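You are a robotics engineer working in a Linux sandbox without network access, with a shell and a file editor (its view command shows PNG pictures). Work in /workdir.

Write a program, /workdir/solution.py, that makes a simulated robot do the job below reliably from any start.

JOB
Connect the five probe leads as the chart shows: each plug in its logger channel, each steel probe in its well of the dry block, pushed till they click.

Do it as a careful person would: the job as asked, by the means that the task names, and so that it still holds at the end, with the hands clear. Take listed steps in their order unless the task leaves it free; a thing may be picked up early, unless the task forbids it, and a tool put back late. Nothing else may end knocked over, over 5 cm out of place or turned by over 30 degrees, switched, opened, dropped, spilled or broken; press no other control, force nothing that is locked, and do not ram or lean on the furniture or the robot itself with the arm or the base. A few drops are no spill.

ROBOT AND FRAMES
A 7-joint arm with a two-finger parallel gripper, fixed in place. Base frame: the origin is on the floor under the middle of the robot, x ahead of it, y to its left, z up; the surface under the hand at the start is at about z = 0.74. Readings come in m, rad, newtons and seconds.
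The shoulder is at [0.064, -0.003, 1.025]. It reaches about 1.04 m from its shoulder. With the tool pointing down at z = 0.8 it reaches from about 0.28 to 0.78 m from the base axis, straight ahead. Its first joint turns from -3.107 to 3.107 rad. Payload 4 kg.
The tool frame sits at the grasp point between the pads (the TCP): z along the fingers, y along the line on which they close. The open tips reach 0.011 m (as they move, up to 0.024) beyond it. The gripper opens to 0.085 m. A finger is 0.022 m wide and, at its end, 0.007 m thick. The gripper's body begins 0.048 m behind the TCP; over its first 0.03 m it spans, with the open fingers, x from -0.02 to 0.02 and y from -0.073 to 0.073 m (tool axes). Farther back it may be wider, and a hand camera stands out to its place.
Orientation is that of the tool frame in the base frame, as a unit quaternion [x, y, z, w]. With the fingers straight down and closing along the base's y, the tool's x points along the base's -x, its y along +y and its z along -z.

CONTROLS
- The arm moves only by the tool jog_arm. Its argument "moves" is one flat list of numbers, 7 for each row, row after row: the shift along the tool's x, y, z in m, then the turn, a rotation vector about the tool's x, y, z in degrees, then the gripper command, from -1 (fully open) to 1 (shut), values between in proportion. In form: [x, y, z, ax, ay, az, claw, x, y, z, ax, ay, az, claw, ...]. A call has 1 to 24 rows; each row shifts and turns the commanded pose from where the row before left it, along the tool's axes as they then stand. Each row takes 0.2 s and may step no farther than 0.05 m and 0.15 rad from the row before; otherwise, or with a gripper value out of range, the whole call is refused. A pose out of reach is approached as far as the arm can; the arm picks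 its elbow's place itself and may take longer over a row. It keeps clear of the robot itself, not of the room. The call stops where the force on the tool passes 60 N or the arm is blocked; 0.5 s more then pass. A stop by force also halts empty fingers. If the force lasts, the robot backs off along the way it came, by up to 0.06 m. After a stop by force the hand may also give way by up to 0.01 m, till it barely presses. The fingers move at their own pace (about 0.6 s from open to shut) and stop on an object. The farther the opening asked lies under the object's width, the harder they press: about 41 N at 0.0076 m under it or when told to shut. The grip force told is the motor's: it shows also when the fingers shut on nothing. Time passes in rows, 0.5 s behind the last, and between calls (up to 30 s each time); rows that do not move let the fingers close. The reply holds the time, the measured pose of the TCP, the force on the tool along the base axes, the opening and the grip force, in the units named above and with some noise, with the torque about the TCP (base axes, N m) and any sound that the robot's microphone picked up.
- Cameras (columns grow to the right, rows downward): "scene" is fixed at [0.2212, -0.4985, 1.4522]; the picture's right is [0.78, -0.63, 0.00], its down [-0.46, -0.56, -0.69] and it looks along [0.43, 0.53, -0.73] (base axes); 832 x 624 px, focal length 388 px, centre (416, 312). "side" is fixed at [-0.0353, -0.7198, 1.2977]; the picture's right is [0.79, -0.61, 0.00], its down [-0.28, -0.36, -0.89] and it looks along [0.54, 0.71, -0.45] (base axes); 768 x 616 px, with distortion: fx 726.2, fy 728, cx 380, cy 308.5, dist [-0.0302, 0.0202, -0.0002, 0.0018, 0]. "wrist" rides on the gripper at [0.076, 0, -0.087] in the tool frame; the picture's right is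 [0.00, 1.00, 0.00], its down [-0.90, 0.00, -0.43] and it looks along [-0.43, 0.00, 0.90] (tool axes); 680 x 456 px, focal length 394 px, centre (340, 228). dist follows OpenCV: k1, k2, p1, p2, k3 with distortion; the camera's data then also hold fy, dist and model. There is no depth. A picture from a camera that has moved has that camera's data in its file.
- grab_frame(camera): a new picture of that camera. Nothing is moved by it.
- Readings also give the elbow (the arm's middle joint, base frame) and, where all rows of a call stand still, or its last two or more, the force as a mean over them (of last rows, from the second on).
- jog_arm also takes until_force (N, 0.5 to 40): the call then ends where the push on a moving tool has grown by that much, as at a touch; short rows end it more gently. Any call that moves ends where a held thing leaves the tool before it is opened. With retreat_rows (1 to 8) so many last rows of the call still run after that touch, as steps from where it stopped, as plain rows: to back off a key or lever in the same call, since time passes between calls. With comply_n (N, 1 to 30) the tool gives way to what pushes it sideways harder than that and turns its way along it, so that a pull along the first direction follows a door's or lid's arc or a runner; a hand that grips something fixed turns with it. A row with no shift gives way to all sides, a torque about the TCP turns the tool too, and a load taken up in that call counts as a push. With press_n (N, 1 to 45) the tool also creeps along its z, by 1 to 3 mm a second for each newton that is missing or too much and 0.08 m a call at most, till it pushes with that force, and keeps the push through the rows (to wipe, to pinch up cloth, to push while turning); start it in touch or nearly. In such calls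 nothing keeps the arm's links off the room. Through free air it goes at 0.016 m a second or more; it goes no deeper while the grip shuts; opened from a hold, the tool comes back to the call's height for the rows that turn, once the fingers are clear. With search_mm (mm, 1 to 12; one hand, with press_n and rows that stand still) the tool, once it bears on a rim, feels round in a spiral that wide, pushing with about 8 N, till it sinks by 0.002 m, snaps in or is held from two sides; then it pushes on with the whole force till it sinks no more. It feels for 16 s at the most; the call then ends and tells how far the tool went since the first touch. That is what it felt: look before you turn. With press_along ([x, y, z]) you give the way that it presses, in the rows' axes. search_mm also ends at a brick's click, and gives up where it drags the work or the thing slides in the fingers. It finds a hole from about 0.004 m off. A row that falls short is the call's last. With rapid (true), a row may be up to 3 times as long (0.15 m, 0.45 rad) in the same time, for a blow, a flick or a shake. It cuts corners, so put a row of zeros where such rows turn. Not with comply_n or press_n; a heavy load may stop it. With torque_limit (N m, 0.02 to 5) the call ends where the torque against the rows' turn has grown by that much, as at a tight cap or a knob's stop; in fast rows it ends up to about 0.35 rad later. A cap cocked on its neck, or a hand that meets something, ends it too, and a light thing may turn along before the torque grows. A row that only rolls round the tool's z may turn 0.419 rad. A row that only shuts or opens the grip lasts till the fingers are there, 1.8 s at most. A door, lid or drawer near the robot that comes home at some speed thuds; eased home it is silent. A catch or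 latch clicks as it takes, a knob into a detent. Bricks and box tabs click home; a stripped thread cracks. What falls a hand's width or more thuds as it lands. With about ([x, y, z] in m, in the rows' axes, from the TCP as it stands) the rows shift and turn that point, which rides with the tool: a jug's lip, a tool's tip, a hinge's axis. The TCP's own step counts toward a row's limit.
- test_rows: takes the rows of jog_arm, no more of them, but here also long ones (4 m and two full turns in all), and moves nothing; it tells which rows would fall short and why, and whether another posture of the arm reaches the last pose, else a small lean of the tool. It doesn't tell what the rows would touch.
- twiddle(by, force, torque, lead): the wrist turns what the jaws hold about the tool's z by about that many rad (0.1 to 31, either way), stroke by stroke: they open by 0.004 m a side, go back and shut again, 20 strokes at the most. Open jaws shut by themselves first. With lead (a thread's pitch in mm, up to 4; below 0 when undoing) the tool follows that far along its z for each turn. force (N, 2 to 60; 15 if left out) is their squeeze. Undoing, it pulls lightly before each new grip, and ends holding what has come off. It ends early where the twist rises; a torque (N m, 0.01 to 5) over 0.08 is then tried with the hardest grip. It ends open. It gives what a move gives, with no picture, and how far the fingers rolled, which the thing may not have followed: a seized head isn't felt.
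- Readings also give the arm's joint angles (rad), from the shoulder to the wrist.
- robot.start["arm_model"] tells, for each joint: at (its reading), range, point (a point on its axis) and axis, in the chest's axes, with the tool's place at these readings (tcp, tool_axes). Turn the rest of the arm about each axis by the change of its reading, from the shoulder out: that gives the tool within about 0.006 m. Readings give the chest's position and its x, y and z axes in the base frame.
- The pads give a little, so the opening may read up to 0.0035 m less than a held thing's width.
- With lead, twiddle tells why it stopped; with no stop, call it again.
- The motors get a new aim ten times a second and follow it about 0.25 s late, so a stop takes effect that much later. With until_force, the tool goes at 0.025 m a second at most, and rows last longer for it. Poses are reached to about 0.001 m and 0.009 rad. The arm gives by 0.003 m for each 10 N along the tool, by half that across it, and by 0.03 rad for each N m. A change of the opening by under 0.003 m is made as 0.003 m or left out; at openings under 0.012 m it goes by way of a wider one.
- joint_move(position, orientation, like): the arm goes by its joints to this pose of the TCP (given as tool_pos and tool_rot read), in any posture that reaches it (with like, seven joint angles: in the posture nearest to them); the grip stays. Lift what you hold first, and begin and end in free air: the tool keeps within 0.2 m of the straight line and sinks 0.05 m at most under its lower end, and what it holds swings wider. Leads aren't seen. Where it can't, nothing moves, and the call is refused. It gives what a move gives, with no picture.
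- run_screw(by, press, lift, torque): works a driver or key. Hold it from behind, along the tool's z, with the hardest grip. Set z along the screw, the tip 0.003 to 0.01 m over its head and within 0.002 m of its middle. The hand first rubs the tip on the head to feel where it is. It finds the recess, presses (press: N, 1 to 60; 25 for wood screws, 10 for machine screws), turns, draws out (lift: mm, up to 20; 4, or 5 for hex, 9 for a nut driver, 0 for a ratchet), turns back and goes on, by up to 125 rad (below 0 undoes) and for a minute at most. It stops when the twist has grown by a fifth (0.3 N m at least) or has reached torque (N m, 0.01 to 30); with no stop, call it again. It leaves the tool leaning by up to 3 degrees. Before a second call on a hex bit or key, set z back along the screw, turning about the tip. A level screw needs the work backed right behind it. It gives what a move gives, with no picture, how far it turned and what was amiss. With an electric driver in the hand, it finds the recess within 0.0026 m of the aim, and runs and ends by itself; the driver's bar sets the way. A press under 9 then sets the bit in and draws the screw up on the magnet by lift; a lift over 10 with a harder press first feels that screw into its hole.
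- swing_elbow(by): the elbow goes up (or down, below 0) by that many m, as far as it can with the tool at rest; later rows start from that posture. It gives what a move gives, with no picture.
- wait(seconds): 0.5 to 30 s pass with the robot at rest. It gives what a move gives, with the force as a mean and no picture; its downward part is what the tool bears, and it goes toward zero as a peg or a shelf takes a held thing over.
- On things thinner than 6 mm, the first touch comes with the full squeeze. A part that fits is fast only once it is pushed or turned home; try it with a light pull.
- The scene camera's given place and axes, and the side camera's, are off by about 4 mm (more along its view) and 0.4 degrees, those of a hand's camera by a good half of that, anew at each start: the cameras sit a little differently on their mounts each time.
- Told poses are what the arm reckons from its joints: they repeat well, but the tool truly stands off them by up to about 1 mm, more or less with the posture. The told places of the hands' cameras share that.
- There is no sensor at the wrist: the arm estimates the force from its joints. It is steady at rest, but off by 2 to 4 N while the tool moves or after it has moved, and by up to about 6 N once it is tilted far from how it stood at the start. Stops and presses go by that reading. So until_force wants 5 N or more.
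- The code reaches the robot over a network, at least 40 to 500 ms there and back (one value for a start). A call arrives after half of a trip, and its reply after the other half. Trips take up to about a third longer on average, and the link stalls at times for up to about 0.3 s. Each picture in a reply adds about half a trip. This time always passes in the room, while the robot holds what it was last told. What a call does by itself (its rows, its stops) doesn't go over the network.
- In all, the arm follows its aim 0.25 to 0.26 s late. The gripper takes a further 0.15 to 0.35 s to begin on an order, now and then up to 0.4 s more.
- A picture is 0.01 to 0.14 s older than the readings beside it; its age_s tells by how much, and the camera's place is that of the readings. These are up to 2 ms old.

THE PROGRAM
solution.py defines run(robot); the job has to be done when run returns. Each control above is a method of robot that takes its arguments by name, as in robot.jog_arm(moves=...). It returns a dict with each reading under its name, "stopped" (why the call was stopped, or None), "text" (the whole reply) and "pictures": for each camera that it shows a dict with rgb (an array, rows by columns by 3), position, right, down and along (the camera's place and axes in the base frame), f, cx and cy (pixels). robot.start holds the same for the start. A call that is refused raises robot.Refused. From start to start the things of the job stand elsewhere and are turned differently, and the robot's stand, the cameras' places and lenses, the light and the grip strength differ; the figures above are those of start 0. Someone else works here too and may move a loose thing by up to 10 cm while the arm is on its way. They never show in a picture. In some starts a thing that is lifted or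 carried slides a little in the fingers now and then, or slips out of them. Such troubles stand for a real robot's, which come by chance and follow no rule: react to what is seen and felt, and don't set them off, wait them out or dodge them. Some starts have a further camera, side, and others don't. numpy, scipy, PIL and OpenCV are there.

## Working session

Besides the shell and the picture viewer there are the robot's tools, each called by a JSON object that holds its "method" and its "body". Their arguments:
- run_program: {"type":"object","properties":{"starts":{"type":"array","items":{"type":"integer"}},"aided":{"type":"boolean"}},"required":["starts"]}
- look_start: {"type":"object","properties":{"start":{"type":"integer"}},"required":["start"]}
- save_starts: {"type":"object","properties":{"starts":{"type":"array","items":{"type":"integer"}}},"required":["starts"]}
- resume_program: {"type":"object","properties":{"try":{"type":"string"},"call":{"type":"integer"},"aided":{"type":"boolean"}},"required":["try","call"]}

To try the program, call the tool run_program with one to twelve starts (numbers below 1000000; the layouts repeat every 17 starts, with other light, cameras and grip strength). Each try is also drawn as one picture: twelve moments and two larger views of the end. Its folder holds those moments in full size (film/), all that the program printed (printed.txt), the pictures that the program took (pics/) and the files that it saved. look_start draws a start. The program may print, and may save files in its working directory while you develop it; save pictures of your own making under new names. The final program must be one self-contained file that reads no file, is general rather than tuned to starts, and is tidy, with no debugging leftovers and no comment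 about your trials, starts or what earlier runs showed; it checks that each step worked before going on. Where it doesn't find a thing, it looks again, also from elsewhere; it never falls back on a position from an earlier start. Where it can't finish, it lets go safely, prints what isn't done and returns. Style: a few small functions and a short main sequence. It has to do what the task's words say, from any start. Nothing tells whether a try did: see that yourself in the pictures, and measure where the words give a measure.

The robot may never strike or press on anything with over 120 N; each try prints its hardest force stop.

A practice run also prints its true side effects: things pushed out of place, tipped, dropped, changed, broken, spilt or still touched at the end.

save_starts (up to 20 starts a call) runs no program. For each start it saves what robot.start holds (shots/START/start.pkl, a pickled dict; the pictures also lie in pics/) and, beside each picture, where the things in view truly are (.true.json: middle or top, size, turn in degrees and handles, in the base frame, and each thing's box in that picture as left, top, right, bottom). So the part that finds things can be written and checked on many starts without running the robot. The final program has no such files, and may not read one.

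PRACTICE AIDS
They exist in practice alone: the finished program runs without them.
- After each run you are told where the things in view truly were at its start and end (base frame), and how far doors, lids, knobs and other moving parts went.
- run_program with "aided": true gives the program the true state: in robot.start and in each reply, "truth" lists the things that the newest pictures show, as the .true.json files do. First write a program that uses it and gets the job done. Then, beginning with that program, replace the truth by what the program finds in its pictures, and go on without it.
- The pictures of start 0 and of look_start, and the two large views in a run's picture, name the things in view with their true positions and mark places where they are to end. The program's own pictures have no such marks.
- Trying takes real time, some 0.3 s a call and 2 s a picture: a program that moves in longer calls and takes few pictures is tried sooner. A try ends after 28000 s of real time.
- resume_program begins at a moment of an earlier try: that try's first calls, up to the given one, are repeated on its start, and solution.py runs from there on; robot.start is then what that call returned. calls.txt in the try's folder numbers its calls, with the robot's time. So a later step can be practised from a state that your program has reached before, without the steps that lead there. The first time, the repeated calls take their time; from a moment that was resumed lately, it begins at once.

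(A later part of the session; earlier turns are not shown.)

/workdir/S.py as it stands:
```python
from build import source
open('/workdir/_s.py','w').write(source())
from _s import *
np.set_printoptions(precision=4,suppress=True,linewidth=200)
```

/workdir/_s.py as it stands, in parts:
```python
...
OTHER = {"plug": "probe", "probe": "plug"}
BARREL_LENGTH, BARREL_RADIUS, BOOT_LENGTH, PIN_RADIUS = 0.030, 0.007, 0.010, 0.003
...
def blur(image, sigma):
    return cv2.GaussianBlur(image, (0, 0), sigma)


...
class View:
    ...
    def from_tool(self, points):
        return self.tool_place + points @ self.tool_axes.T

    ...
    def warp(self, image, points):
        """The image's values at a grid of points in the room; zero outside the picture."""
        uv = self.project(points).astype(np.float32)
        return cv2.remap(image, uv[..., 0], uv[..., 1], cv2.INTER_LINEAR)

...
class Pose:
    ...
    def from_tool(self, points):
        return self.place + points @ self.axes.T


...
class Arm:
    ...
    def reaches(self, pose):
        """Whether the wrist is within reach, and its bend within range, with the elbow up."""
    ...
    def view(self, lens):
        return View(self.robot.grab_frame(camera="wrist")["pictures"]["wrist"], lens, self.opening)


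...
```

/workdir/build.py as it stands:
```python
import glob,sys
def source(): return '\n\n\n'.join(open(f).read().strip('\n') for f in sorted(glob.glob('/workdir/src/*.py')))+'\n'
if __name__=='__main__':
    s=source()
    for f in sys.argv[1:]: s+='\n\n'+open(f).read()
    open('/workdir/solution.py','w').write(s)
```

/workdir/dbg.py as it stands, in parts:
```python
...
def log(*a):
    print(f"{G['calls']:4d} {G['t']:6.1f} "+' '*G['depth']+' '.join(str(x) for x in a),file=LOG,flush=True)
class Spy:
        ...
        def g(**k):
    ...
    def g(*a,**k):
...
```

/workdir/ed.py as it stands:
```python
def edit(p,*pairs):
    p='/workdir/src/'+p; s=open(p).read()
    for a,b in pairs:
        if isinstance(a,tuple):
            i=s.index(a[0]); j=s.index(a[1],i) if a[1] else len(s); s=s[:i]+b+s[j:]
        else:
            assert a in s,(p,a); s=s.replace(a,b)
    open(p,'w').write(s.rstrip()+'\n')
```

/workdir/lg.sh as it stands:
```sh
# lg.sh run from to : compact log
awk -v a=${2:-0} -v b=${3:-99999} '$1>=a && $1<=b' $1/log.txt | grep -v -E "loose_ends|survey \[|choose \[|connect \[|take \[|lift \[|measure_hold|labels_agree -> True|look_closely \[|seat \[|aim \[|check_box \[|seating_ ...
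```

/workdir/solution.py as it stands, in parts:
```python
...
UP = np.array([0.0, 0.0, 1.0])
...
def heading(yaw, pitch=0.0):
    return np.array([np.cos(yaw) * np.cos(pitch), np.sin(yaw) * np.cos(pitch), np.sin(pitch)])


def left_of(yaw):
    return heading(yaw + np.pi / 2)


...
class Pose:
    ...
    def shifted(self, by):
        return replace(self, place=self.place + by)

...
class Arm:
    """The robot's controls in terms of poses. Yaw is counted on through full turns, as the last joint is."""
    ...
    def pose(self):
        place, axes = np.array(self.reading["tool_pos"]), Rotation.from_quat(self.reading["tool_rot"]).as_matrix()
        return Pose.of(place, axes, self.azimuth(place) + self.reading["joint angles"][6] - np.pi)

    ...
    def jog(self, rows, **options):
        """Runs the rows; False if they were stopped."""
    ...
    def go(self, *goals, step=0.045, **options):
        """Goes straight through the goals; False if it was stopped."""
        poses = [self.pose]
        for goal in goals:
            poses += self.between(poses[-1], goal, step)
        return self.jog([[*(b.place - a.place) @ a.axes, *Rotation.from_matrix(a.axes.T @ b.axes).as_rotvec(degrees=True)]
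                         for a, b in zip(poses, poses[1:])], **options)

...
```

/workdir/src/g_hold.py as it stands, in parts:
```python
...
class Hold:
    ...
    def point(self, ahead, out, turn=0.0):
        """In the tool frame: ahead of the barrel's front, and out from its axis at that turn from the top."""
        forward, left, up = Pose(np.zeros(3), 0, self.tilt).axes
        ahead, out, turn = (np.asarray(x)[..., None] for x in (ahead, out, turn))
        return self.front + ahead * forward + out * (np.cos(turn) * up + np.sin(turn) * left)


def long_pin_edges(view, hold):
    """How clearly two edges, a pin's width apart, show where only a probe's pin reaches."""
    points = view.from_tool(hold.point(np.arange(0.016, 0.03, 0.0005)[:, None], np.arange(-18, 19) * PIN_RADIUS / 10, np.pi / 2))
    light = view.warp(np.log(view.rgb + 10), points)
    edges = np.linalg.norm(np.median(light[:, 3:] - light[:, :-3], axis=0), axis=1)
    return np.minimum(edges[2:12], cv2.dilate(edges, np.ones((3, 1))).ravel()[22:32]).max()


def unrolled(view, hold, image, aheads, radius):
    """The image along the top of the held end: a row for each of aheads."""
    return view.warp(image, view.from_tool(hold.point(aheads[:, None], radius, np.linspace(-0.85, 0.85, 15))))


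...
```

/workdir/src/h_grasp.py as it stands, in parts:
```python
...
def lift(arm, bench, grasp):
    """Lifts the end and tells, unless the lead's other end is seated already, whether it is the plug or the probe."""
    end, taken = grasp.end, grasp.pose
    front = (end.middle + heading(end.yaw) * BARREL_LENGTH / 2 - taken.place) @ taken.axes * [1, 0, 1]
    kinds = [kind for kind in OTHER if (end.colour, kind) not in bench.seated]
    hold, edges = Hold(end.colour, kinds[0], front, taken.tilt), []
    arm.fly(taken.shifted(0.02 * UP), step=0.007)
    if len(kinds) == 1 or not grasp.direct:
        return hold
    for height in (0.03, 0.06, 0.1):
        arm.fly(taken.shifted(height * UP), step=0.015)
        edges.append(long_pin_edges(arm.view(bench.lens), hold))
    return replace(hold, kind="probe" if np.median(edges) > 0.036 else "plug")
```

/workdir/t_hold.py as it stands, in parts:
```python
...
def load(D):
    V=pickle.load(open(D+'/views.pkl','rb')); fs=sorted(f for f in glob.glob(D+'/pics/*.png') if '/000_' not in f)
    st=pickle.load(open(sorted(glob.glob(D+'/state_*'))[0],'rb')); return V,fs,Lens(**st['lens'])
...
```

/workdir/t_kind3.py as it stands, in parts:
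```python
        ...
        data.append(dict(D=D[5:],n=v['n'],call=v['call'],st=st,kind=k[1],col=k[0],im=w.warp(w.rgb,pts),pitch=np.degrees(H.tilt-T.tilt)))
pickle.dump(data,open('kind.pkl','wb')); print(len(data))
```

View /workdir/v/a.png

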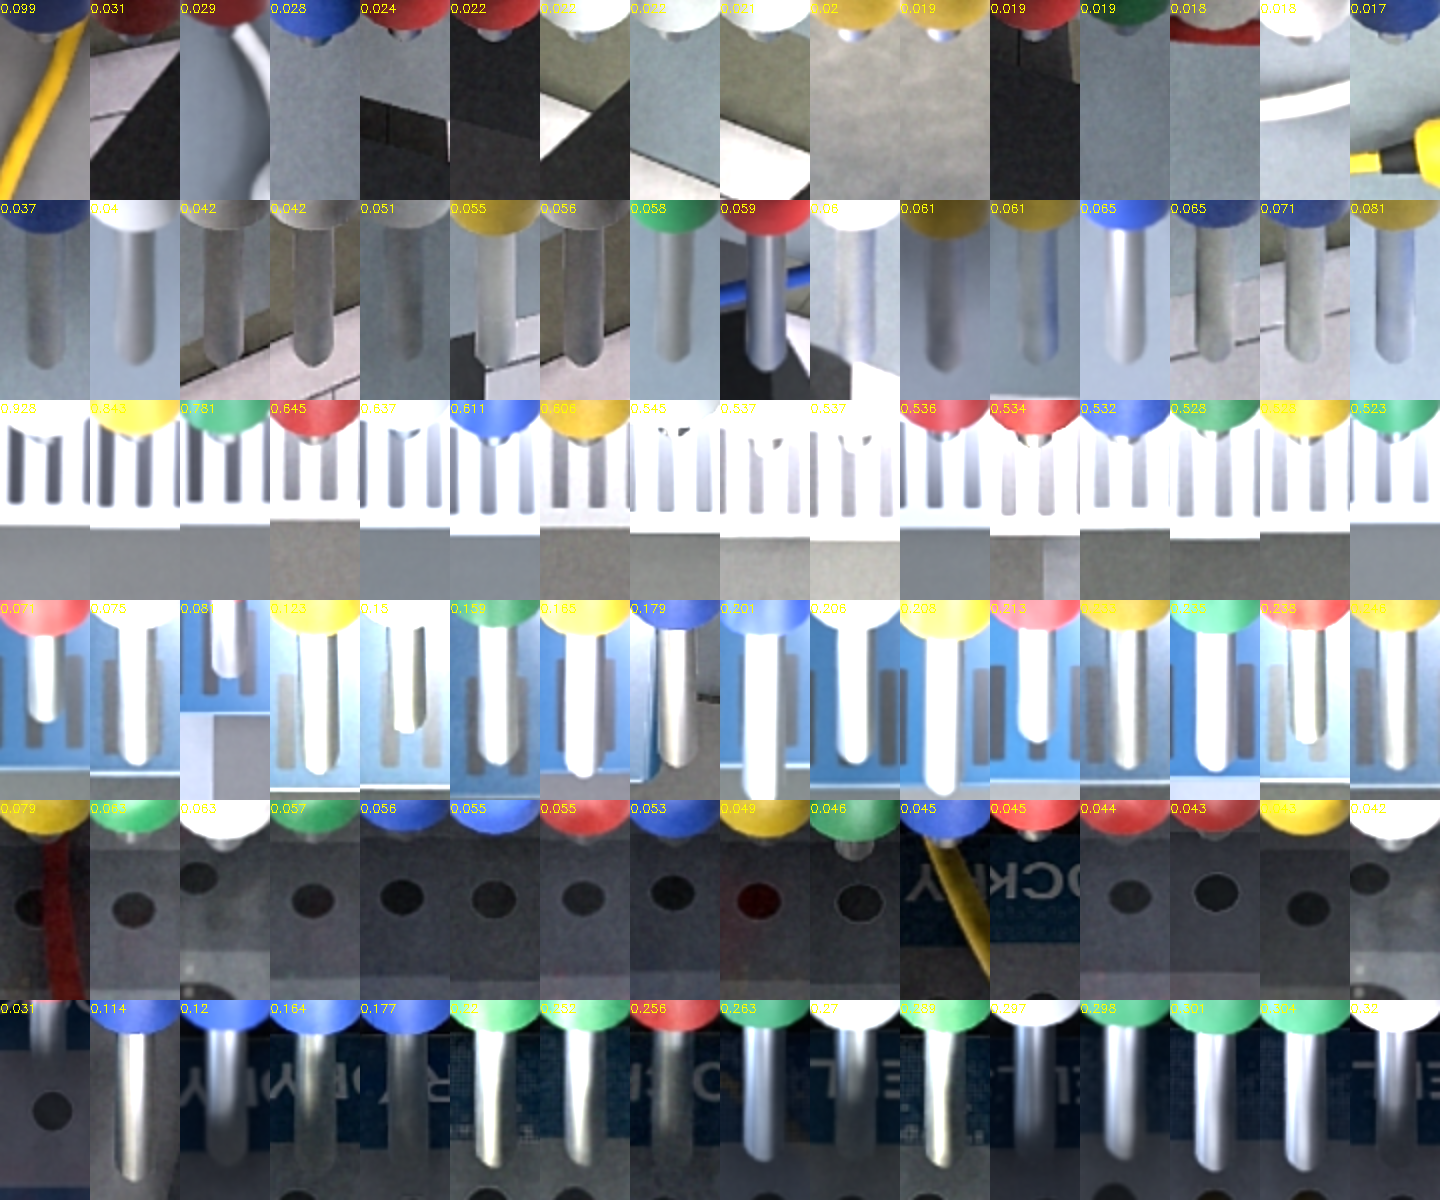

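```bash
cd /workdir; cat > t_kind5.py <<'E'
from S import *
import pickle,itertools
data=[d for d in pickle.load(open('kind.pkl','rb')) if d['st']=='lift']
def edges(im,off,a=30,b=62,k=3):
    light=np.log(im[a:b]+off)
    return np.linalg.norm(np.median(light[:,k:]-light[:,:-k],axis=0),axis=1)
def s_min(im): e=edges(im,60); return min(e[9:14].max(),e[29:33].max())
def s_geo(im): e=edges(im,60); return np.sqrt(e[9:14].max()*e[29:33].max())
def s_geo4(im): e=edges(im,60,k=4); return np.sqrt(e[9:13].max()*e[28:33].max())
def s_mean(im): e=edges(im,60); return e[9:33].mean()
def s_half(im): e=edges(im,60); return min(e[9:21].max(),e[21:33].max())
def s_band(im):
    l=np.log(im[30:62]+60); l=cv2.blur(l,(3,1))
    out=(l[:,7:10].mean(axis=1,keepdims=True)*np.linspace(1,0,19)[None,:,None]+l[:,35:38].mean(axis=1,keepdims=True)*np.linspace(0,1,19)[None,:,None])
    return np.linalg.norm(np.median(l[:,13:32]-out,axis=0),axis=1).mean()
def s_band2(im):
    l=np.log(im[30:62]+60); l=cv2.blur(l,(3,1))
    a=np.linalg.norm(np.median(l[:,13:32]-l[:,8:9],axis=0),axis=1); b=np.linalg.norm(np.median(l[:,13:32]-l[:,36:37],axis=0),axis=1)
    return np.minimum(a,b).max()
groups=[]
for d in data:
    if groups and groups[-1][-1]['D']==d['D'] and d['n']-groups[-1][-1]['n']==1: groups[-1].append(d)
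    else: groups.append([d])
groups=[g for g in groups if len(g)==3]
for f in (s_min,s_geo,s_geo4,s_mean,s_half,s_band,s_band2):
    S={k:sorted(f(d['im']) for d in data if d['kind']==k) for k in OTHER}
    M={k:sorted(np.median([f(d['im']) for d in g]) for g in groups if g[0]['kind']==k) for k in OTHER}
    print(f.__name__,'single plug',np.round(S['plug'][-5:],3),'probe',np.round(S['probe'][:5],3),'| median plug',np.round(M['plug'][-3:],3),'probe',np.round(M['probe'][:3],3))
E
python3 t_kind5.py
```

```text
s_min single plug [0.025 0.027 0.03  0.031 0.093] probe [0.035 0.036 0.04  0.043 0.046] | median plug [0.018 0.019 0.021] probe [0.043 0.075 0.089]
s_geo single plug [0.032 0.034 0.062 0.071 0.109] probe [0.073 0.102 0.103 0.104 0.107] | median plug [0.022 0.027 0.029] probe [0.107 0.126 0.146]
s_geo4 single plug [0.035 0.039 0.08  0.088 0.147] probe [0.072 0.1   0.106 0.112 0.113] | median plug [0.027 0.027 0.032] probe [0.141 0.145 0.161]
s_mean single plug [0.021 0.025 0.053 0.09  0.206] probe [0.06  0.06  0.062 0.063 0.064] | median plug [0.014 0.014 0.016] probe [0.069 0.075 0.077]
s_half single plug [0.031 0.043 0.044 0.048 0.115] probe [0.043 0.057 0.06  0.062 0.08 ] | median plug [0.025 0.027 0.03 ] probe [0.062 0.111 0.112]
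s_band single plug [0.093 0.116 0.209 0.334 0.4  ] probe [0.052 0.075 0.079 0.083 0.084] | median plug [0.016 0.017 0.02 ] probe [0.099 0.103 0.11 ]
s_band2 single plug [0.129 0.166 0.222 0.398 0.562] probe [0.106 0.108 0.124 0.126 0.146] | median plug [0.037 0.039 0.049] probe [0.162 0.176 0.186]
```

```bash
cd /workdir; python3 - <<'E'
from ed import edit
edit('g_hold.py',(("def long_pin_edges","def unrolled"),'''def long_pin_edges(view, hold):
    """How clearly two edges, a pin's width apart, show where only a probe's pin reaches."""
    points = view.from_tool(hold.point(np.arange(0.015, 0.031, 0.0005)[:, None], np.arange(-13, 14) * PIN_RADIUS / 10, np.pi / 2))
    light = view.warp(np.log(view.rgb + 60), points)
    edges = np.linalg.norm(np.median(light[:, 4:] - light[:, :-4], axis=0), axis=1)
    return np.sqrt(edges[:4].max() * edges[-4:].max())


'''))
edit('h_grasp.py',("> 0.036 else","> 0.065 else"))
E
W=210 bash lg.sh runs/018_start3 420 720 | grep -v -E "view [0-9]|OPT|long_pin|SWIVEL" | head -120
```

```text
 424 733.8 look_closely -> G(E(white [0.6482 0.024 ] y5.83 q1750) P([0.6413 0.0274 0.7663] y-0.45 t0.14 r0.00) direct=True c0.45)
 430 744.0 take -> G(E(white [0.6482 0.024 ] y5.83 q1750) P([0.642 0.0274 0.7663] y-0.46 t0.14 r0.00) direct=True c0.45)
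 431 745.9 TRUE plug tip true-est [-3.4 0.1 0.8] pitch true 0.0 est 0.1 dyaw 0.2
 431 745.9 lift -> H(white plug [-0.0192 -0. 0.0221] t0.137)
 431 745.9 carry_tethered [ [0.5283 0.1635 0.782 ] P([0.3992 0.317 0.9162] y0.76 t0.14 r0.00)]
 434 752.7 scene 106 seat
 435 752.7 aim -> [0.4584 0.3447 0.782 ]
 438 758.5 TRUE plug tip true-est [-1.3 1.1 0.5] pitch true 0.0 est 0.8 dyaw -0.2
 438 758.5 line_up -> P([0.4396 0.3353 0.8006] y0.76 t0.13 r-0.30)
 438 758.5 enter [ P([0.4396 0.3353 0.8006] y0.76 t0.13 r-0.30) 0.0100]
 439 759.6 . [-16.9 -0.2 -0.1] F [-0.8 1. -0.4] M [-0.12 -0.3 0.1 ] op 0.0148 {'until_force': 9} []
 440 760.4 . [-14.6 -0.2 0.5] F [-1.6 0.5 0.3] M [-0.08 -0.29 0.32] op 0.0148 {} []
 441 761.2 . [-15.4 0.2 -0.9] F [-1.3 0.2 -0.3] M [ 0.14 -0.29 0.21] op 0.0148 {} []
 442 762.0 . [-14.1 -0.2 0.2] F [-1.6 -0. -0.1] M [ 0.03 -0.36 0.34] op 0.0148 {} []
 443 763.5 . [-6.3 -0. -0.3] F [-4.4 1. 0.1] M [-0.23 -0.61 0.24] op 0.0148 {'until_force': 6} []
 443 763.5 enter -> True
 444 764.5 . [-3.1 -0.2 -0.4] F [-10.2 2. 1.6] M [-0.51 -0.48 0.27] op 0.0148 {} []
 445 765.5 . [-1.9 0. -0.3] F [-14.3 2.2 3.8] M [-0.38 -0.45 0.31] op 0.0148 {} []
 446 766.5 . [ 2. -0.1 -0.3] F [-11.1 0.6 2.8] M [-0.03 -0.19 0.08] op 0.0148 {} ['heard: snap']
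 447 767.2 . [ 1.9 -0.1 -0.5] F [-1.6 0.9 -0.2] M [-0. -0.37 0.15] op 0.0148 {} []
 447 767.2 push_home -> True
 464 790.0 choose -> [G(E(blue [ 0.6381 -0.0279] y3.52 q1750) P([ 0.6453 -0.025 0.7663] y-2.76 t0.14 r0.00) direct=True c0.28) [0.7105 0.1576 0.747 ]]
 468 798.8 look_closely -> G(E(blue [ 0.6374 -0.0286] y3.53 q1737) P([ 0.6446 -0.0256 0.7663] y-2.75 t0.14 r0.00) direct=True c0.79)
 472 807.0 take -> G(E(blue [ 0.6374 -0.0286] y3.53 q1737) P([ 0.6444 -0.0254 0.7666] y-2.76 t0.14 r-0.00) direct=True c0.79)
 479 811.6 TRUE probe tip true-est [ 0.1 -0.4 0.7] pitch true 0.0 est 0.1 dyaw 0.4
 479 811.6 lift -> H(blue probe [-0.0198 0. 0.0225] t0.137)
 479 811.6 landing_spot -> [0.2367 0.4231 0.74 ]
 479 811.6 carry_hanging [ H(blue probe [-0.0198 0. 0.0225] t0.137) [0.7105 0.1576 0.747 ] [0.2367 0.4231 0.74 ]]
 485 833.6 scene 119 seat
 486 833.6 aim -> [0.4867 0.2322 0.782 ]
 489 838.5 TRUE probe tip true-est [-1.1 1.4 0.6] pitch true 0.0 est -0.1 dyaw 0.8
 489 838.5 line_up -> P([0.4672 0.2203 0.8018] y-5.74 t0.14 r0.00)
 489 838.5 enter [ P([0.4672 0.2203 0.8018] y-5.74 t0.14 r0.00) 0.0400]
 490 840.4 . [-47.2 0.2 0. ] F [ 0.5 0.8 -0.8] M [0.05 0.03 0.07] op 0.0144 {'until_force': 9} []
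 491 841.2 . [-44.9 -0.4 0.1] F [-0.5 0.7 -1. ] M [ 0.2 -0.33 0.17] op 0.0144 {} []
 492 843.4 . [-28.4 -0.4 -0.7] F [-1. 0.4 1.2] M [-0.01 0.05 0.22] op 0.0144 {'until_force': 6} []
 492 843.4 enter -> True
 493 845.7 . [-14.1 -0.2 -1.1] F [-21.3 0.9 8.4] M [-0.23 0.21 0.02] op 0.0144 {} []
 494 846.7 . [-13.4 -0.1 -1.2] F [-24.1 0.8 9.6] M [-0.3 0.17 0.02] op 0.0144 {} []
 495 847.7 . [-12.4 -0.1 -1.6] F [-28.3 1.8 10.8] M [-0.35 0.28 0.11] op 0.0144 {} []
 496 848.7 . [-7.1 0. -1.9] F [-22.5 0.3 5. ] M [-0.26 0.39 0. ] op 0.0144 {} []
 497 849.6 . [-4. -0.1 -2.1] F [-22.9 0.2 7.3] M [-0.18 0.34 0.01] op 0.0144 {} []
 498 850.6 . [-1.4 0.1 -1.8] F [-25. 0.1 8. ] M [-0. 0.42 0.18] op 0.0144 {} []
 499 851.6 . [ 0.6 -0. -2.1] F [-26.3 0. 8.4] M [-0.08 0.42 0.28] op 0.0144 {} []
 500 852.6 . [ 1.3 0.1 -2.2] F [-28.2 0.3 6.5] M [-0.32 0.26 0.21] op 0.0144 {} []
 501 853.6 . [ 1.8 0.2 -2.2] F [-30.2 -0.6 7.8] M [-0.35 0.28 0.2 ] op 0.0144 {} []
 502 854.6 . [ 2.5 -0. -2.4] F [-30.6 -2. 7.8] M [-0.5 0.35 0.16] op 0.0144 {} []
 503 855.6 . [ 3.1 0.3 -2.3] F [-30.7 -1.7 8. ] M [-0.38 0.44 0.13] op 0.0144 {} []
 504 856.6 . [ 3.6 0.3 -2.3] F [-31.1 -2.8 6.1] M [-0.35 0.37 0.07] op 0.0144 {} []
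 505 857.5 . [ 5. 0.3 -2.8] F [-31.2 -3.8 5.5] M [-0.29 0.42 0.17] op 0.0144 {} []
 506 858.5 . [ 6. -0. -2.9] F [-32. -5.6 6.6] M [-0.13 0.37 0.15] op 0.0144 {} []
 507 859.5 . [ 7.5 0.2 -3.1] F [-32.2 -5.9 5.6] M [-0.19 0.31 0.15] op 0.0144 {} []
 508 861.0 . [ 8.1 0.2 -2.9] F [-2.5 1.3 0.7] M [-0.15 -0.14 0.08] op 0.0144 {} ['stops so far: 1', 'stopped in row 2: the arm was blocked; the commanded pose is now the measured one']
 509 861.8 . [ 8. 0.2 -3. ] F [-0.9 1. 1.7] M [-0.15 -0.21 0.05] op 0.0144 {} ['stops so far: 1']
 509 861.8 push_home -> False
 510 865.6 . jog_arm [0.4342, 0.1996, 0.8009] [19.9, 12.2, -9.0] ['stops so far: 1']
 510 865.6 !! seat the blue probe did not click into its socket
 510 865.6 set_down [ G(E(blue [ 0.6374 -0.0286] y3.53 q1737) P([ 0.6444 -0.0254 0.7666] y-2.76 t0.14 r-0.00) direct=True c0.79) [0.2367 0.4231 0.74 ]]
 510 865.6 carry_tethered [ [0.2367 0.4231 0.74 ] P([0.1917 0.5648 0.9086] y-4.41 t0.14 r-0.00)]
 511 867.0 . jog_arm [0.424, 0.1936, 0.8954] [-2.1, 0.9, -0.2] ['stops so far: 1', 'stopped in row 4: the held thing left the tool; the commanded pose is now the measured one']
 511 867.0 !! carry_tethered the arm was stopped on its way (stopped in row 4: the held thing left the tool; the commanded pose is now the measured one)
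 511 867.0 !! set_down the arm was stopped on its way (stopped in row 4: the held thing left the tool; the commanded pose is now the measured one)
 511 867.0 !! connect the arm was stopped on its way (stopped in row 4: the held thing left the tool; the commanded pose is now the measured one)
 512 868.1 . jog_arm [0.424, 0.1938, 0.8956] [-2.1, 1.2, -0.3] ['stops so far: 1']
 513 869.6 . jog_arm [0.4235, 0.193, 1.0498] [-0.8, 0.7, -0.5] ['stops so far: 1']
 514 872.0 . jog_arm [0.4043, 0.4059, 0.9901] [-1.2, -0.6, 0.0] ['stops so far: 1']
 516 874.1 . jog_arm [0.4041, 0.4054, 1.0503] [0.3, 0.7, -0.3] ['stops so far: 1']
 517 876.5 . jog_arm [0.5095, 0.1996, 0.9889] [-0.5, 0.2, 0.2] ['stops so far: 1']
 519 878.4 . jog_arm [0.5094, 0.1991, 1.0501] [-1.4, 1.1, -1.1] ['stops so far: 1']
 520 879.8 . jog_arm [0.4361, 0.2027, 1.0102] [-1.0, 0.2, -0.2] ['stops so far: 1']
 521 879.8 box moved probe [-45.8 -25.4] 4.07
 522 882.3 . jog_arm [0.4362, 0.2028, 1.0104] [-1.5, 0.2, 0.0] ['stops so far: 1']
 523 883.2 . jog_arm [0.436, 0.2031, 1.0502] [-0.7, 1.3, 1.7] ['stops so far: 1']
 524 886.1 . jog_arm [0.7185, 0.0621, 1.05] [0.2, -0.7, -0.2] ['stops so far: 1']
 526 888.2 . jog_arm [0.5575, -0.0265, 1.0498] [-1.5, 1.8, 0.0] ['stops so far: 1']
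 528 891.2 . jog_arm [0.3437, 0.2041, 1.0496] [-0.6, 1.0, -0.6] ['stops so far: 1']
 530 894.1 . jog_arm [0.1656, 0.4686, 1.049] [-0.2, 0.6, -0.1] ['stops so far: 1']
 532 896.1 . jog_arm [0.2841, 0.6051, 1.0494] [-0.9, 0.9, -0.7] ['stops so far: 1']
 533 896.1 choose -> [G(E(blue [0.2424 0.3583] y1.76 q733) P([0.2439 0.3507 0.7663] y-4.53 t0.14 r0.00) direct=True c0.01) [0.2424 0.3583 0.747 ]]
 534 898.8 . jog_arm [0.2839, 0.6053, 1.0504] [-0.9, 0.7, -0.8] ['stops so far: 1']
 535 902.0 . jog_arm [0.2421, 0.3511, 0.8764] [-0.2, -1.3, -0.6] ['stops so far: 1']
 536 902.0 look_closely -> G(E(blue [0.2427 0.3575] y1.75 q1834) P([0.244 0.3499 0.7663] y-4.53 t0.14 r0.00) direct=True c0.02)
 537 906.9 . jog_arm [0.2448, 0.3498, 0.7818] [-1.1, 0.3, 0.7] ['stops so far: 1']
 538 907.8 . jog_arm [0.2442, 0.3501, 0.7828] [-1.2, 0.4, 0.3] ['stops so far: 1']
 539 909.4 . jog_arm [0.2442, 0.3498, 0.766] [-1.9, -0.5, 0.5] ['stops so far: 1']
 540 910.5 . jog_arm [0.2442, 0.3498, 0.766] [-1.7, -0.5, 0.6] ['stops so far: 1']
 540 910.5 take -> G(E(blue [0.2427 0.3575] y1.75 q1834) P([0.2442 0.3498 0.766 ] y-4.53 t0.14 r-0.00) direct=True c0.02)
 541 911.7 . jog_arm [0.2444, 0.3498, 0.7857] [0.0, -0.5, -2.0] ['stops so far: 1']
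 542 912.5 . jog_arm [0.244, 0.3495, 0.7968] [0.0, -0.1, -1.7] ['stops so far: 1']
 544 913.6 . jog_arm [0.2447, 0.3501, 0.8256] [-1.1, 1.6, 0.4] ['stops so far: 1']
 546 914.9 . jog_arm [0.2444, 0.3502, 0.8661] [-1.9, 0.2, -0.3] ['stops so far: 1']
 547 914.9 TRUE plug tip true-est [-0.9 0.2 0.9] pitch true 0.0 est 0.0 dyaw -0.3
 547 914.9 lift -> H(blue plug [-0.02 0. 0.022] t0.139)
 547 914.9 landing_spot -> [0.1989 0.5099 0.74 ]
 547 914.9 carry_hanging [ H(blue plug [-0.02 0. 0.022] t0.139) [0.2424 0.3583 0.747 ] [0.1989 0.5099 0.74 ]]
 548 918.8 . jog_arm [0.2357, 0.4019, 1.2559] [-1.3, -0.8, 0.1] ['heard: thud', 'stops so far: 1', 'stopped in row 15: the held thing left the tool; the commanded pose is now the measured one']
 548 918.8 !! carry_hanging the arm was stopped on its way (stopped in row 15: the held thing left the tool; the commanded pose is now the measured one)
 548 918.8 !! connect the arm was stopped on its way (stopped in row 15: the held thing left the tool; the commanded pose is now the measured one)
 549 920.1 . jog_arm [0.2358, 0.4018, 1.2557] [-1.3, -0.7, 0.1] ['stops so far: 1']
 550 922.5 . jog_arm [0.4049, 0.4052, 0.9904] [-1.8, 0.5, 0.8] ['stops so far: 1']
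 552 924.6 . jog_arm [0.4041, 0.4055, 1.0505] [-0.3, 1.8, -1.0] ['stops so far: 1']
 553 927.0 . jog_arm [0.4635, 0.1739, 0.9895] [-0.9, 0.9, 0.3] ['stops so far: 1']
 555 930.0 . jog_arm [0.4633, 0.1738, 0.9901] [-1.0, 0.9, 0.1] ['stops so far: 1']
 556 930.9 . jog_arm [0.4624, 0.1739, 1.0504] [-0.3, 1.5, -1.4] ['stops so far: 1']
 557 933.6 . jog_arm [0.7178, 0.0602, 1.0482] [-0.8, 0.9, -0.1] ['stops so far: 1']
 559 935.8 . jog_arm [0.5575, -0.0254, 1.0502] [0.1, 1.7, -0.9] ['stops so far: 1']
 561 938.7 . jog_arm [0.344, 0.2036, 1.0495] [-1.2, -0.4, 0.1] ['stops so far: 1']
 563 941.8 . jog_arm [0.1665, 0.4699, 1.0501] [-0.2, 1.2, 0.2] ['stops so far: 1']
 565 943.9 . jog_arm [0.2836, 0.6058, 1.0503] [-1.2, -0.3, 0.6] ['stops so far: 1']
 566 943.9 choose -> [G(E(blue [0.4144 0.3412] y0.33 q694) P([0.4016 0.3385 0.7677] y0.33 t0.14 r-0.08) direct=True c2.73) [0.4144 0.3412 0.747 ]]
 567 946.4 . jog_arm [0.2835, 0.6058, 1.0505] [-1.1, -0.4, 0.2] ['stops so far: 1']
 568 951.9 . jog_arm [0.38, 0.4335, 1.0512] [-0.3, 0.3, 0.2] ['stops so far: 1']
 569 956.0 . jog_arm [0.4005, 0.3385, 0.8784] [-0.6, 0.2, 0.2] ['stops so far: 1']
 570 956.0 look_closely -> G(E(blue [0.4133 0.3409] y0.42 q1668) P([0.3981 0.3357 0.7664] y0.42 t0.00 r-0.08) direct=False c15.38)
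 571 961.0 . jog_arm [0.3978, 0.3361, 0.7821] [-0.5, -0.7, 0.0] ['stops so far: 1']
 572 962.4 . jog_arm [0.3985, 0.335, 0.7669] [0.0, 1.5, 0.6] ['stops so far: 1']
 573 963.6 . jog_arm [0.3991, 0.3349, 0.7678] [-0.6, 1.3, 1.5] ['stops so far: 1']
 573 963.6 take -> G(E(blue [0.4133 0.3409] y0.42 q1668) P([0.3991 0.3349 0.7678] y0.43 t0.01 r-0.08) direct=False c15.38)
 574 964.8 . jog_arm [0.3987, 0.3343, 0.7871] [-0.8, 0.9, -0.9] ['stops so far: 1']
 574 964.8 lift -> H(blue plug [-0.0303 0. 0.0209] t0.006)
```

```bash
cd /workdir; cat > t_push2.py <<'E'
import sys,re,glob,numpy as np
np.set_printoptions(precision=2,suppress=True,linewidth=200)
num=lambda s:np.array(s.split(),float)
for D in sorted(glob.glob('runs/01[78]_start*')) if len(sys.argv)<2 else sys.argv[1:]:
    cur=None; who=''
    for l in open(D+'/log.txt'):
        m=re.search(r'seat \[.*H\((\w+) (\w+)',l)
        if m: who=m.group(1)[0]+m.group(2)[:2]
        m=re.search(r'TRUE (\w+).*true-est \[(.*?)\] pitch true (\S+) est (\S+)',l)
        if m: tr=(m.group(1),num(m.group(2)),float(m.group(3))-float(m.group(4)))
        m=re.search(r'push_home \[ *P\(\[(.*?)\] y(\S+) t(\S+) r(\S+)\)',l)
        if m: cur=[]; P=num(m.group(1)); yaw=float(m.group(2)); roll=float(m.group(4)); call=l.split()[0]
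        m=re.search(r'\. \[(.*?)\] F \[(.*?)\] M \[(.*?)\]',l)
        if m and cur is not None: cur.append(np.r_[num(m.group(1)),num(m.group(2)),num(m.group(3)),'snap' in l])
        if 'push_home ->' in l and cur:
            c=np.array(cur); cur=None
            if who[1:]!='pr' or tr[0]!='probe': continue
            i=c[:,3].argmin(); rel=(yaw-np.arctan2(P[1],P[0]-0.064)+np.pi)%(2*np.pi)-np.pi
            sn=c[c[:,9]>0,0]
            print(D[5:].replace('_start','/'),call,who[0],'r%.2f rel%+.1f roll%+.1f'%(np.hypot(P[0]-0.064,P[1]),rel,roll),'pos',c[i,:3],'F',c[i,3:6],'My %.1f Mz %.1f'%tuple(c[i,7:9]),'dp %.1f'%tr[2],'snap',sn)
E
python3 t_push2.py | sed -E 's/ +/ /g'
```

```text
018/0 209 b r0.36 rel+0.1 roll+0.0 pos [-7.8 -0.1 -0.5] F [-16.7 -2.4 4. ] My 0.1 Mz -0.1 dp 1.2 snap [2.]
018/0 316 y r0.35 rel+0.0 roll+0.1 pos [ 1.5 -0. -2.1] F [-22. -4.4 5.4] My 0.5 Mz -0.1 dp -0.5 snap [4.7]
018/0 546 g r0.41 rel+0.4 roll+0.0 pos [-13.7 -1.8 0.5] F [-22.5 -3.2 10.4] My 0.2 Mz -0.2 dp 1.3 snap [2.8]
018/0 730 w r0.39 rel+0.4 roll+0.0 pos [-8.3 -0.6 -1.2] F [-13.8 -1.1 0.1] My 0.1 Mz 0.1 dp -0.5 snap [3.9]
018/1 70 y r0.48 rel+0.1 roll+0.1 pos [ 1.6 -0.4 -0. ] F [-8.8 -0.6 0.4] My -0.3 Mz 0.1 dp -0.5 snap [1.6]
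018/1 187 b r0.49 rel+0.2 roll+0.0 pos [ 1.7 -0.2 -0.3] F [-16.8 -2.4 2. ] My -0.1 Mz 0.0 dp -0.3 snap [1.7]
018/1 240 w r0.51 rel+0.3 roll+0.0 pos [-6.1 -0.3 0. ] F [-9. -1.9 1.7] My -0.3 Mz 0.1 dp 0.1 snap [-0.4]
018/1 362 g r0.52 rel+0.4 roll+0.0 pos [ 1.4 -0.1 -0.2] F [-13.6 -1.9 3. ] My -0.2 Mz 0.0 dp -0.5 snap [1.4]
018/1 497 r r0.50 rel+0.3 roll+0.0 pos [-10.1 -0.2 -0.5] F [-17.4 1.4 2.3] My -0.2 Mz 0.0 dp -0.5 snap [2.1]
018/11 65 b r0.53 rel+0.3 roll+0.0 pos [ 1.5 -0. -0.4] F [-13.5 0.3 3.5] My -0.2 Mz 0.2 dp 0.4 snap [1.5]
018/11 263 r r0.55 rel+0.4 roll+0.0 pos [-12.5 -0.3 -1.1] F [-24.3 0.2 9.1] My 0.1 Mz 0.1 dp 0.3 snap [2.7]
018/11 317 w r0.57 rel+0.5 roll+0.0 pos [-13.7 -0.5 -0.6] F [-20.7 3.1 6. ] My 0.2 Mz 0.2 dp 0.4 snap [1.8]
018/11 508 g r0.59 rel+0.5 roll+0.0 pos [ 6.3 -0.6 -0.9] F [-21.4 3.2 4.6] My 0.0 Mz 0.5 dp 0.8 snap [6.3]
018/11 607 y r0.53 rel+0.3 roll+0.0 pos [-13.5 -0.4 -0.6] F [-22.6 -0.6 8.3] My -0.1 Mz 0.1 dp -0.1 snap [2.5]
018/13 63 b r0.42 rel+0.7 roll+0.0 pos [-5.1 0.6 0. ] F [-8.4 1. 3.1] My -0.2 Mz 0.1 dp 0.2 snap [0.3]
018/13 211 g r0.50 rel+0.9 roll+0.0 pos [-6.9 0.3 -1. ] F [-18.9 4.8 0.3] My -0.3 Mz 0.3 dp -1.0 snap [4.4]
018/13 325 r r0.45 rel+0.7 roll+0.0 pos [-13. 0.8 -1.2] F [-26.3 0.9 7.3] My 0.4 Mz 0.1 dp -0.4 snap [2.8]
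018/13 416 w r0.48 rel+0.8 roll+0.0 pos [12. 17.4 83.1] F [-2.4 -0.8 1.2] My -0.3 Mz 0.0 dp -0.4 snap []
018/14 101 r r0.51 rel+0.3 roll+0.0 pos [ 1.4 -0.8 -0.8] F [-11.8 -0.9 1.3] My 0.2 Mz -0.0 dp -0.3 snap [1.4]
018/14 153 y r0.49 rel+0.2 roll+0.1 pos [-11.6 -0.9 -0.1] F [-18.9 -0.4 6. ] My 0.4 Mz -0.0 dp 2.0 snap [0.8]
018/14 295 b r0.50 rel+0.2 roll+0.0 pos [ 2.5 -0.7 -1.5] F [-21.5 -1.6 2.6] My -0.2 Mz -0.0 dp -0.3 snap [2.5]
018/14 349 w r0.52 rel+0.4 roll+0.0 pos [-6.3 -1. -0.4] F [-13.7 -0.2 1.7] My -0.2 Mz -0.1 dp 0.3 snap [-0.5]
018/14 447 g r0.54 rel+0.5 roll+0.0 pos [-6.8 -0.8 -0.8] F [-19.7 0.9 4.5] My 0.3 Mz -0.0 dp 0.6 snap [-0.4]
018/15 69 g r0.41 rel+0.5 roll+0.0 pos [-13.6 0.6 -0.5] F [-23.6 4.2 5.5] My 0.2 Mz 0.1 dp 1.1 snap [2.5]
018/15 191 r r0.37 rel+0.4 roll+0.0 pos [ 1.8 0.7 -0.3] F [-21.4 2.6 6.1] My 0.3 Mz 0.0 dp 0.6 snap [1.8]
018/15 248 y r0.35 rel+0.1 roll+0.0 pos [-6.3 0.4 -0.2] F [-10.4 1.2 3. ] My -0.3 Mz -0.1 dp -0.3 snap [2.2]
018/15 334 b r0.36 rel+0.3 roll+0.0 pos [-5.2 0.8 0. ] F [-17.1 -0.8 3.4] My 0.1 Mz -0.3 dp 0.5 snap [1.9]
018/15 425 w r0.39 rel+0.5 roll+0.0 pos [-12.8 0.7 1.5] F [-25.1 1.5 12. ] My 0.1 Mz 0.2 dp -1.3 snap [3.7]
018/16 70 y r0.48 rel+0.1 roll+0.0 pos [-0.7 -1. -0. ] F [-13. -3.4 2.5] My -0.2 Mz -0.2 dp 0.2 snap [1.9]
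018/16 156 b r0.49 rel+0.2 roll+0.0 pos [-2.5 -0.9 -0.5] F [-9.3 -1.7 4.4] My -0.2 Mz -0.1 dp -0.3 snap [0.9]
018/16 294 g r0.52 rel+0.4 roll+0.0 pos [-4.4 -1. -0.2] F [-13. -1.1 3.9] My -0.3 Mz -0.2 dp -0.2 snap [1.5]
018/16 379 w r0.51 rel+0.4 roll+0.0 pos [ 2.9 -1.2 -1.1] F [-16.1 -1.7 3.8] My 0.2 Mz -0.1 dp -0.6 snap [2.9]
018/16 487 r r0.50 rel+0.3 roll+0.0 pos [-12.3 -2. -0.8] F [-18.8 -0.7 5. ] My -0.0 Mz -0.0 dp -0.9 snap [1.8]
018/3 66 r r0.46 rel+0.1 roll+0.0 pos [-15. 0.1 -0.3] F [-20.6 -0.5 6.4] My 0.3 Mz 0.2 dp 1.4 snap [2.]
018/3 153 g r0.48 rel+0.3 roll+0.0 pos [-2.5 -0.1 -0.6] F [-17.4 2.4 6. ] My 0.2 Mz -0.1 dp 1.5 snap [1.5]
018/3 295 y r0.46 rel-0.0 roll+0.0 pos [-13.2 -0.1 -1.2] F [-23.7 1.1 7.4] My 0.0 Mz -0.0 dp 0.0 snap [2.]
018/3 350 w r0.47 rel+0.2 roll+0.0 pos [-0.9 -0.3 -1.3] F [-15. 1.5 -1.1] My -0.1 Mz 0.1 dp -1.2 snap [2.3]
018/3 492 b r0.46 rel+0.0 roll+0.0 pos [ 7.5 0.2 -3.1] F [-32.2 -5.9 5.6] My 0.3 Mz 0.1 dp 0.1 snap []
018/6 67 y r0.42 rel+0.2 roll+0.0 pos [-3.1 -0.8 -0.1] F [-10.1 -1.6 3.2] My -0.1 Mz -0.2 dp -0.2 snap [-0.2]
018/6 184 g r0.48 rel+0.6 roll+0.0 pos [-0.9 -0.6 -0.9] F [-20.6 0.1 7.5] My 0.3 Mz -0.1 dp 0.7 snap [2.]
018/6 271 r r0.45 rel+0.4 roll+0.0 pos [-13. -0.1 -1.5] F [-25.9 -1.3 5.2] My 0.3 Mz -0.1 dp 0.3 snap [2.9]
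018/6 323 w r0.46 rel+0.5 roll+0.0 pos [ 3.5 -0.6 -1.2] F [-25.1 -3. 6. ] My 0.3 Mz -0.1 dp -0.4 snap [3.5]
018/6 342 w r0.46 rel+0.5 roll+0.0 pos [ 2.5 -0.7 -3.6] F [-32.1 -0.2 6.7] My 0.3 Mz 0.1 dp -0.4 snap []
018/6 591 b r0.44 rel+0.3 roll+0.0 pos [ 5.8 0.2 -1.9] F [-30.5 -1.1 7.7] My 0.6 Mz -0.2 dp 0.1 snap []
018/6 743 b r0.44 rel+0.5 roll+0.0 pos [ 6.9 -2.2 -2.3] F [-30.8 -4.1 3.9] My 0.5 Mz 0.2 dp 0.1 snap []
018/7 69 y r0.44 rel-0.1 roll+0.1 pos [-1. 0.5 -0.3] F [-11.2 2.7 0.4] My 0.1 Mz 0.2 dp -0.5 snap [1.8]
018/7 184 b r0.44 rel+0.0 roll+0.0 pos [ 0.8 0.7 -0.8] F [-27.5 -2.4 8.8] My 0.4 Mz 0.2 dp 0.3 snap [3.3]
018/7 242 r r0.44 rel+0.1 roll+0.0 pos [ 2.9 0.6 -0.7] F [-21.9 -1.6 7.3] My 0.3 Mz 0.2 dp 0.6 snap [2.9]
018/7 330 w r0.45 rel+0.2 roll+0.0 pos [ 1.9 0.5 -0.4] F [-14.6 -1.7 2.8] My 0.3 Mz 0.1 dp 1.1 snap [1.9]
018/7 462 g r0.46 rel+0.3 roll+0.0 pos [ 0.2 0.7 -1.2] F [-11.4 0.3 2.4] My 0.3 Mz 0.4 dp -1.2 snap [0.2]
018/9 235 y r0.47 rel-0.1 roll+0.0 pos [-4.9 -1.9 -1.4] F [-12.2 -2.8 0.1] My 0.2 Mz -0.3 dp 1.7 snap [1.2]
018/9 543 r r0.46 rel+0.0 roll+0.0 pos [-1.3 -0.8 -0.8] F [-10. -2.4 0.8] My -0.2 Mz -0.3 dp -0.5 snap [1.9]
```

```bash
cd /workdir; W=200 bash lg.sh runs/018_start3 60 74; W=200 bash lg.sh runs/018_start15 62 78;  W=200 bash lg.sh runs/018_start1 66 76; sed -n 64,68p runs/018_start3/calls.txt | cut -c1-200
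```

```text
 60 121.4 view 22 P([0.4453 0.1839 0.9166] y-5.74 t0.14 r-0.00) q3,7 -0.094 -3.061
 60 121.4 aim -> [0.5076 0.1979 0.782 ]
 63 126.4 view 23 P([0.4422 0.1591 0.8023] y-5.75 t0.13 r0.00) q3,7 0.157 -2.71
 63 126.4 TRUE probe tip true-est [-0. 0.9 0.8] pitch true 1.0 est -0.4 dyaw 0.3
 63 126.4 line_up -> P([0.4881 0.1864 0.8011] y-5.74 t0.14 r0.00)
 63 126.4 enter [ P([0.4881 0.1864 0.8011] y-5.74 t0.14 r0.00) 0.0400]
 64 127.6 . [-46.2 0.1 0.1] F [1. 1.4 0.4] M [-0.18 0.11 0.03] op 0.0144 {'until_force': 9} []
 65 128.4 . [-45.4 -0.1 0.4] F [0.7 1.3 0.1] M [-0.18 -0.01 0.07] op 0.0144 {} []
 66 130.8 . [-28.1 0.2 -0. ] F [ 0.3 0.4 -0.3] M [-0.33 -0.15 0.13] op 0.0144 {'until_force': 6} []
 66 130.8 enter -> True
 67 133.2 . [-15. 0.1 -0.3] F [-20.6 -0.5 6.4] M [0.01 0.3 0.22] op 0.0144 {} []
 68 134.2 . [-10.9 -0. -0.6] F [-19.7 -1.1 6.3] M [0.17 0.31 0.03] op 0.0144 {} []
 69 135.1 . [-7.4 0.1 -0.5] F [-20.2 -0.8 7. ] M [ 0.02 0.16 -0.13] op 0.0144 {} []
 70 136.1 . [-4.9 0. -0.9] F [-20.6 -0.3 7.6] M [ 0.01 0.23 -0.2 ] op 0.0144 {} []
 71 137.1 . [-0.8 0.1 -0.8] F [-20.2 -1. 6.7] M [ 0.11 0.28 -0.04] op 0.0144 {} []
 72 138.1 . [ 2. 0.1 -0.7] F [-18. -0.7 4.2] M [0.31 0.26 0.04] op 0.0144 {} ['heard: snap']
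 73 138.8 . [ 1.8 0.1 -0.9] F [-6. -1.6 1. ] M [0.27 0.26 0.16] op 0.0144 {} []
 73 138.8 push_home -> True
 62 144.0 scene 21 seat
 63 144.0 view 22 P([ 0.3476 -0.2238 0.9152] y-6.40 t0.14 r0.00) q3,7 2.171 -2.85
 63 144.0 aim -> [ 0.4085 -0.2529 0.782 ]
 65 149.4 . SWIVEL [1.899, -0.548, 2.656, 2.241, 0.487, 0.328, -2.883] [0.3312, -0.243, 0.8002]
 66 149.4 view 23 P([ 0.3312 -0.243 0.8002] y-6.40 t0.14 r-0.00) q3,7 2.656 -2.883
 66 149.4 TRUE probe tip true-est [-0.5 1.5 0.3] pitch true 1.0 est -0.1 dyaw 0.8
 66 149.4 line_up -> P([ 0.3851 -0.2499 0.8013] y-6.40 t0.15 r0.00)
 66 149.4 enter [ P([ 0.3851 -0.2499 0.8013] y-6.40 t0.15 r0.00) 0.0400]
 67 150.8 . [-45.6 -0.5 0.4] F [-1.3 0.9 0.2] M [-0.2 -0.18 -0.06] op 0.0144 {'until_force': 9} []
 68 151.8 . [-45.2 -0.2 0.4] F [-1. 0.4 0.1] M [-0.01 -0.15 0.05] op 0.0144 {} []
 69 154.2 . [-28.4 0.2 -0.2] F [-1.4 2.7 -2.1] M [-0.18 -0.14 0.04] op 0.0144 {'until_force': 6} []
 69 154.2 enter -> True
 70 156.8 . [-14. 0.3 -0.2] F [-18.7 2.8 3.6] M [-0.23 0.18 0.02] op 0.0148 {} []
 71 157.8 . [-13.6 0.6 -0.5] F [-23.6 4.2 5.5] M [-0.24 0.19 0.11] op 0.0148 {} []
 72 159.0 . [-8.1 0.6 -0.3] F [-20.3 4.2 5.6] M [-0.28 0.29 -0.02] op 0.0148 {} []
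 73 160.1 . [-5.8 0.5 -0.5] F [-21.7 3.2 7.1] M [-0.19 0.32 0.11] op 0.0148 {} []
 74 161.1 . [-2.9 0.6 -0.4] F [-21.8 3.7 4.8] M [-0.29 0.28 0. ] op 0.0148 {} []
 75 162.2 . [-0.1 0.5 -0.5] F [-22. 2.8 5.5] M [-0.15 0.33 0.03] op 0.0144 {} []
 76 163.3 . [ 2.5 0.5 -0.5] F [-22.9 3.4 5.2] M [-0.19 0.25 0.07] op 0.0144 {} ['heard: snap']
 77 164.2 . [ 2.3 0.6 -0.7] F [-6.6 3.3 -0.9] M [-0.18 0.25 0.1 ] op 0.0144 {} []
 77 164.2 push_home -> True
 66 137.8 . [-45.8 0.4 0.5] F [-0.8 -0.6 -0.2] M [ 0.04 -0.07 0.11] op 0.0144 {'until_force': 9} []
 67 138.8 . [-44.5 -0.5 0.1] F [-0.8 -0.6 -0.1] M [ 0.02 -0.04 0.13] op 0.0144 {} []
 68 139.7 . [-45.6 0.2 0.1] F [-0.3 -0.8 -0.5] M [ 0.18 -0.01 0.14] op 0.0144 {} []
 69 140.7 . [-44.8 0.5 0.4] F [-1.1 -0.2 -0.9] M [ 0.06 -0.18 0.09] op 0.0144 {} []
 70 143.0 . [-29.1 -0.5 -0.3] F [-0.4 0.3 -0.9] M [-0.07 -0.16 0.08] op 0.0144 {'until_force': 6} []
 70 143.0 enter -> True
 71 145.6 . [-4.6 -0.4 -0.1] F [-7.9 0.8 0. ] M [-0.09 -0.26 0.1 ] op 0.0144 {} []
 72 146.8 . [-1.8 -0.6 -0.1] F [-7.3 0.8 0.9] M [-0.1 -0.19 0.11] op 0.0144 {} []
 73 147.9 . [ 1.6 -0.4 -0. ] F [-8.8 -0.6 0.4] M [ 0.02 -0.28 0.05] op 0.0144 {} ['heard: snap']
 74 148.8 . [ 1.5 -0.4 -0.2] F [ 0.5 0.1 -2.4] M [ 0.02 -0.26 0.1 ] op 0.0144 {} []
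 74 148.8 push_home -> True
64 127.6 s jog_arm
65 128.4 s jog_arm
66 130.8 s jog_arm
67 133.2 s jog_arm
68 134.2 s jog_arm
```

```bash
cd /workdir; mkdir -p exp; cat > exp/e1.py <<'E'
np.set_printoptions(precision=2,suppress=True,linewidth=200)
def run(robot):
    arm=Arm(robot); arm.claw=1.0
    P=arm.pose; way=heading(P.yaw); home=P.shifted(0.0281*way); A=np.array([way,left_of(P.yaw),UP])
    f=open('log.txt','w')
    def show(tag):
        r=arm.reading; p=arm.pose
        print(tag,(A@(p.place-home.place)*1000).round(1),'tilt %.1f'%np.degrees(p.tilt-home.tilt),'F',(A@arm.force).round(1),'M',(A@r['moment']).round(2),r.get('heard'),r['stopped'],file=f,flush=True)
    def mv(x,z=0,pitch=0,n=1,**k):
        ax=arm.pose.axes
        arm.jog([[*((x*way+z*UP)/1000@ax),*(-pitch*left_of(P.yaw)@ax)]]*n+[np.zeros(6)]*(0 if k else 2),**k); show(f'{n}x({x},{z},{pitch}) {k}')
    def back():
        for _ in range(3): arm.go(home.shifted(-0.028*way),step=0.003)
        show('back'); print(file=f)
    show('start')
    for _ in range(6): mv(3)
    for _ in range(4): mv(0,1)
    back()
    for _ in range(6): mv(3,0.4)
    back()
    mv(0,1)
    for _ in range(6): mv(3)
    back()
    mv(0,-1)
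    for _ in range(6): mv(3)
    back()
    mv(0,0,1.5,about=[-0.04,0,0.02])
    for _ in range(6): mv(3)
    back()
    mv(0,0,-1.5,about=[-0.04,0,0.02])
    for _ in range(6): mv(3)
    back()
    for _ in range(3): mv(2,n=3,comply_n=2)
    back()
    mv(0,n=8,press_n=14,press_along=list(map(float,way@arm.pose.axes)))
    back()
E
cp solution.py sol018.py; python3 build.py exp/e1.py
```

```text
(no output)
```

{"method": "resume_program", "body": {"try": "018_start3", "call": 66, "aided": true}}

```text
start 3: the program ran to its end; ended at 216 s after 72 calls; force stops 0; side effects: tp red lead probe is still touched; picture: runs/019_start3/film.png
truly, at the start (base frame, m): red lead middle [0.326, 0.441, 0.744]; red plug middle [0.29, 0.352, 0.747], turned -57.0 degrees; red probe middle [0.299, 0.311, 0.747], turned -57.0 degrees; yellow lead middle [0.849, 0.26, 0.743]; yellow plug middle [0.73, 0.206, 0.747], turned -57.0 degrees; yellow probe middle [0.739, 0.164, 0.747], turned -57.0 degrees; green lead middle [0.267, 0.526, 0.743]; green plug middle [0.16, 0.451, 0.747], turned -46.0 degrees; green probe middle [0.177, 0.411, 0.747], turned -46.0 degrees; blue lead middle [0.904, 0.157, 0.743]; blue plug middle [0.777, 0.126, 0.747], turned -67.0 degrees; blue probe middle [0.778, 0.083, 0.747], turned -67.0 degrees; white lead middle [0.215, 0.701, 0.743]; white plug middle [0.165, 0.581, 0.747], turned -14.0 degrees; white probe middle [0.2, 0.556, 0.747], turned -14.0 degrees; probe logger middle [0.44, 0.438, 0.783], turned -47.0 degrees
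truly, at the end (base frame, m): red lead middle [0.381, 0.208, 0.751]; red plug middle [0.331, 0.364, 0.748], turned 70.0 degrees; red probe middle [0.49, 0.188, 0.783], turned 121.0 degrees; yellow lead middle [0.849, 0.26, 0.743]; yellow plug middle [0.73, 0.206, 0.747], turned -57.0 degrees; yellow probe middle [0.739, 0.164, 0.747], turned -57.0 degrees; green lead middle [0.267, 0.526, 0.743]; green plug middle [0.16, 0.451, 0.747], turned -46.0 degrees; green probe middle [0.177, 0.411, 0.747], turned -46.0 degrees; blue lead middle [0.904, 0.157, 0.743]; blue plug middle [0.777, 0.126, 0.747], turned -67.0 degrees; blue probe middle [0.778, 0.083, 0.747], turned -67.0 degrees; white lead middle [0.215, 0.701, 0.743]; white plug middle [0.165, 0.581, 0.747], turned -14.0 degrees; white probe middle [0.2, 0.556, 0.747], turned -14.0 degrees; dry block middle [0.549, 0.223, 0.791], turned -59.0 degrees
```

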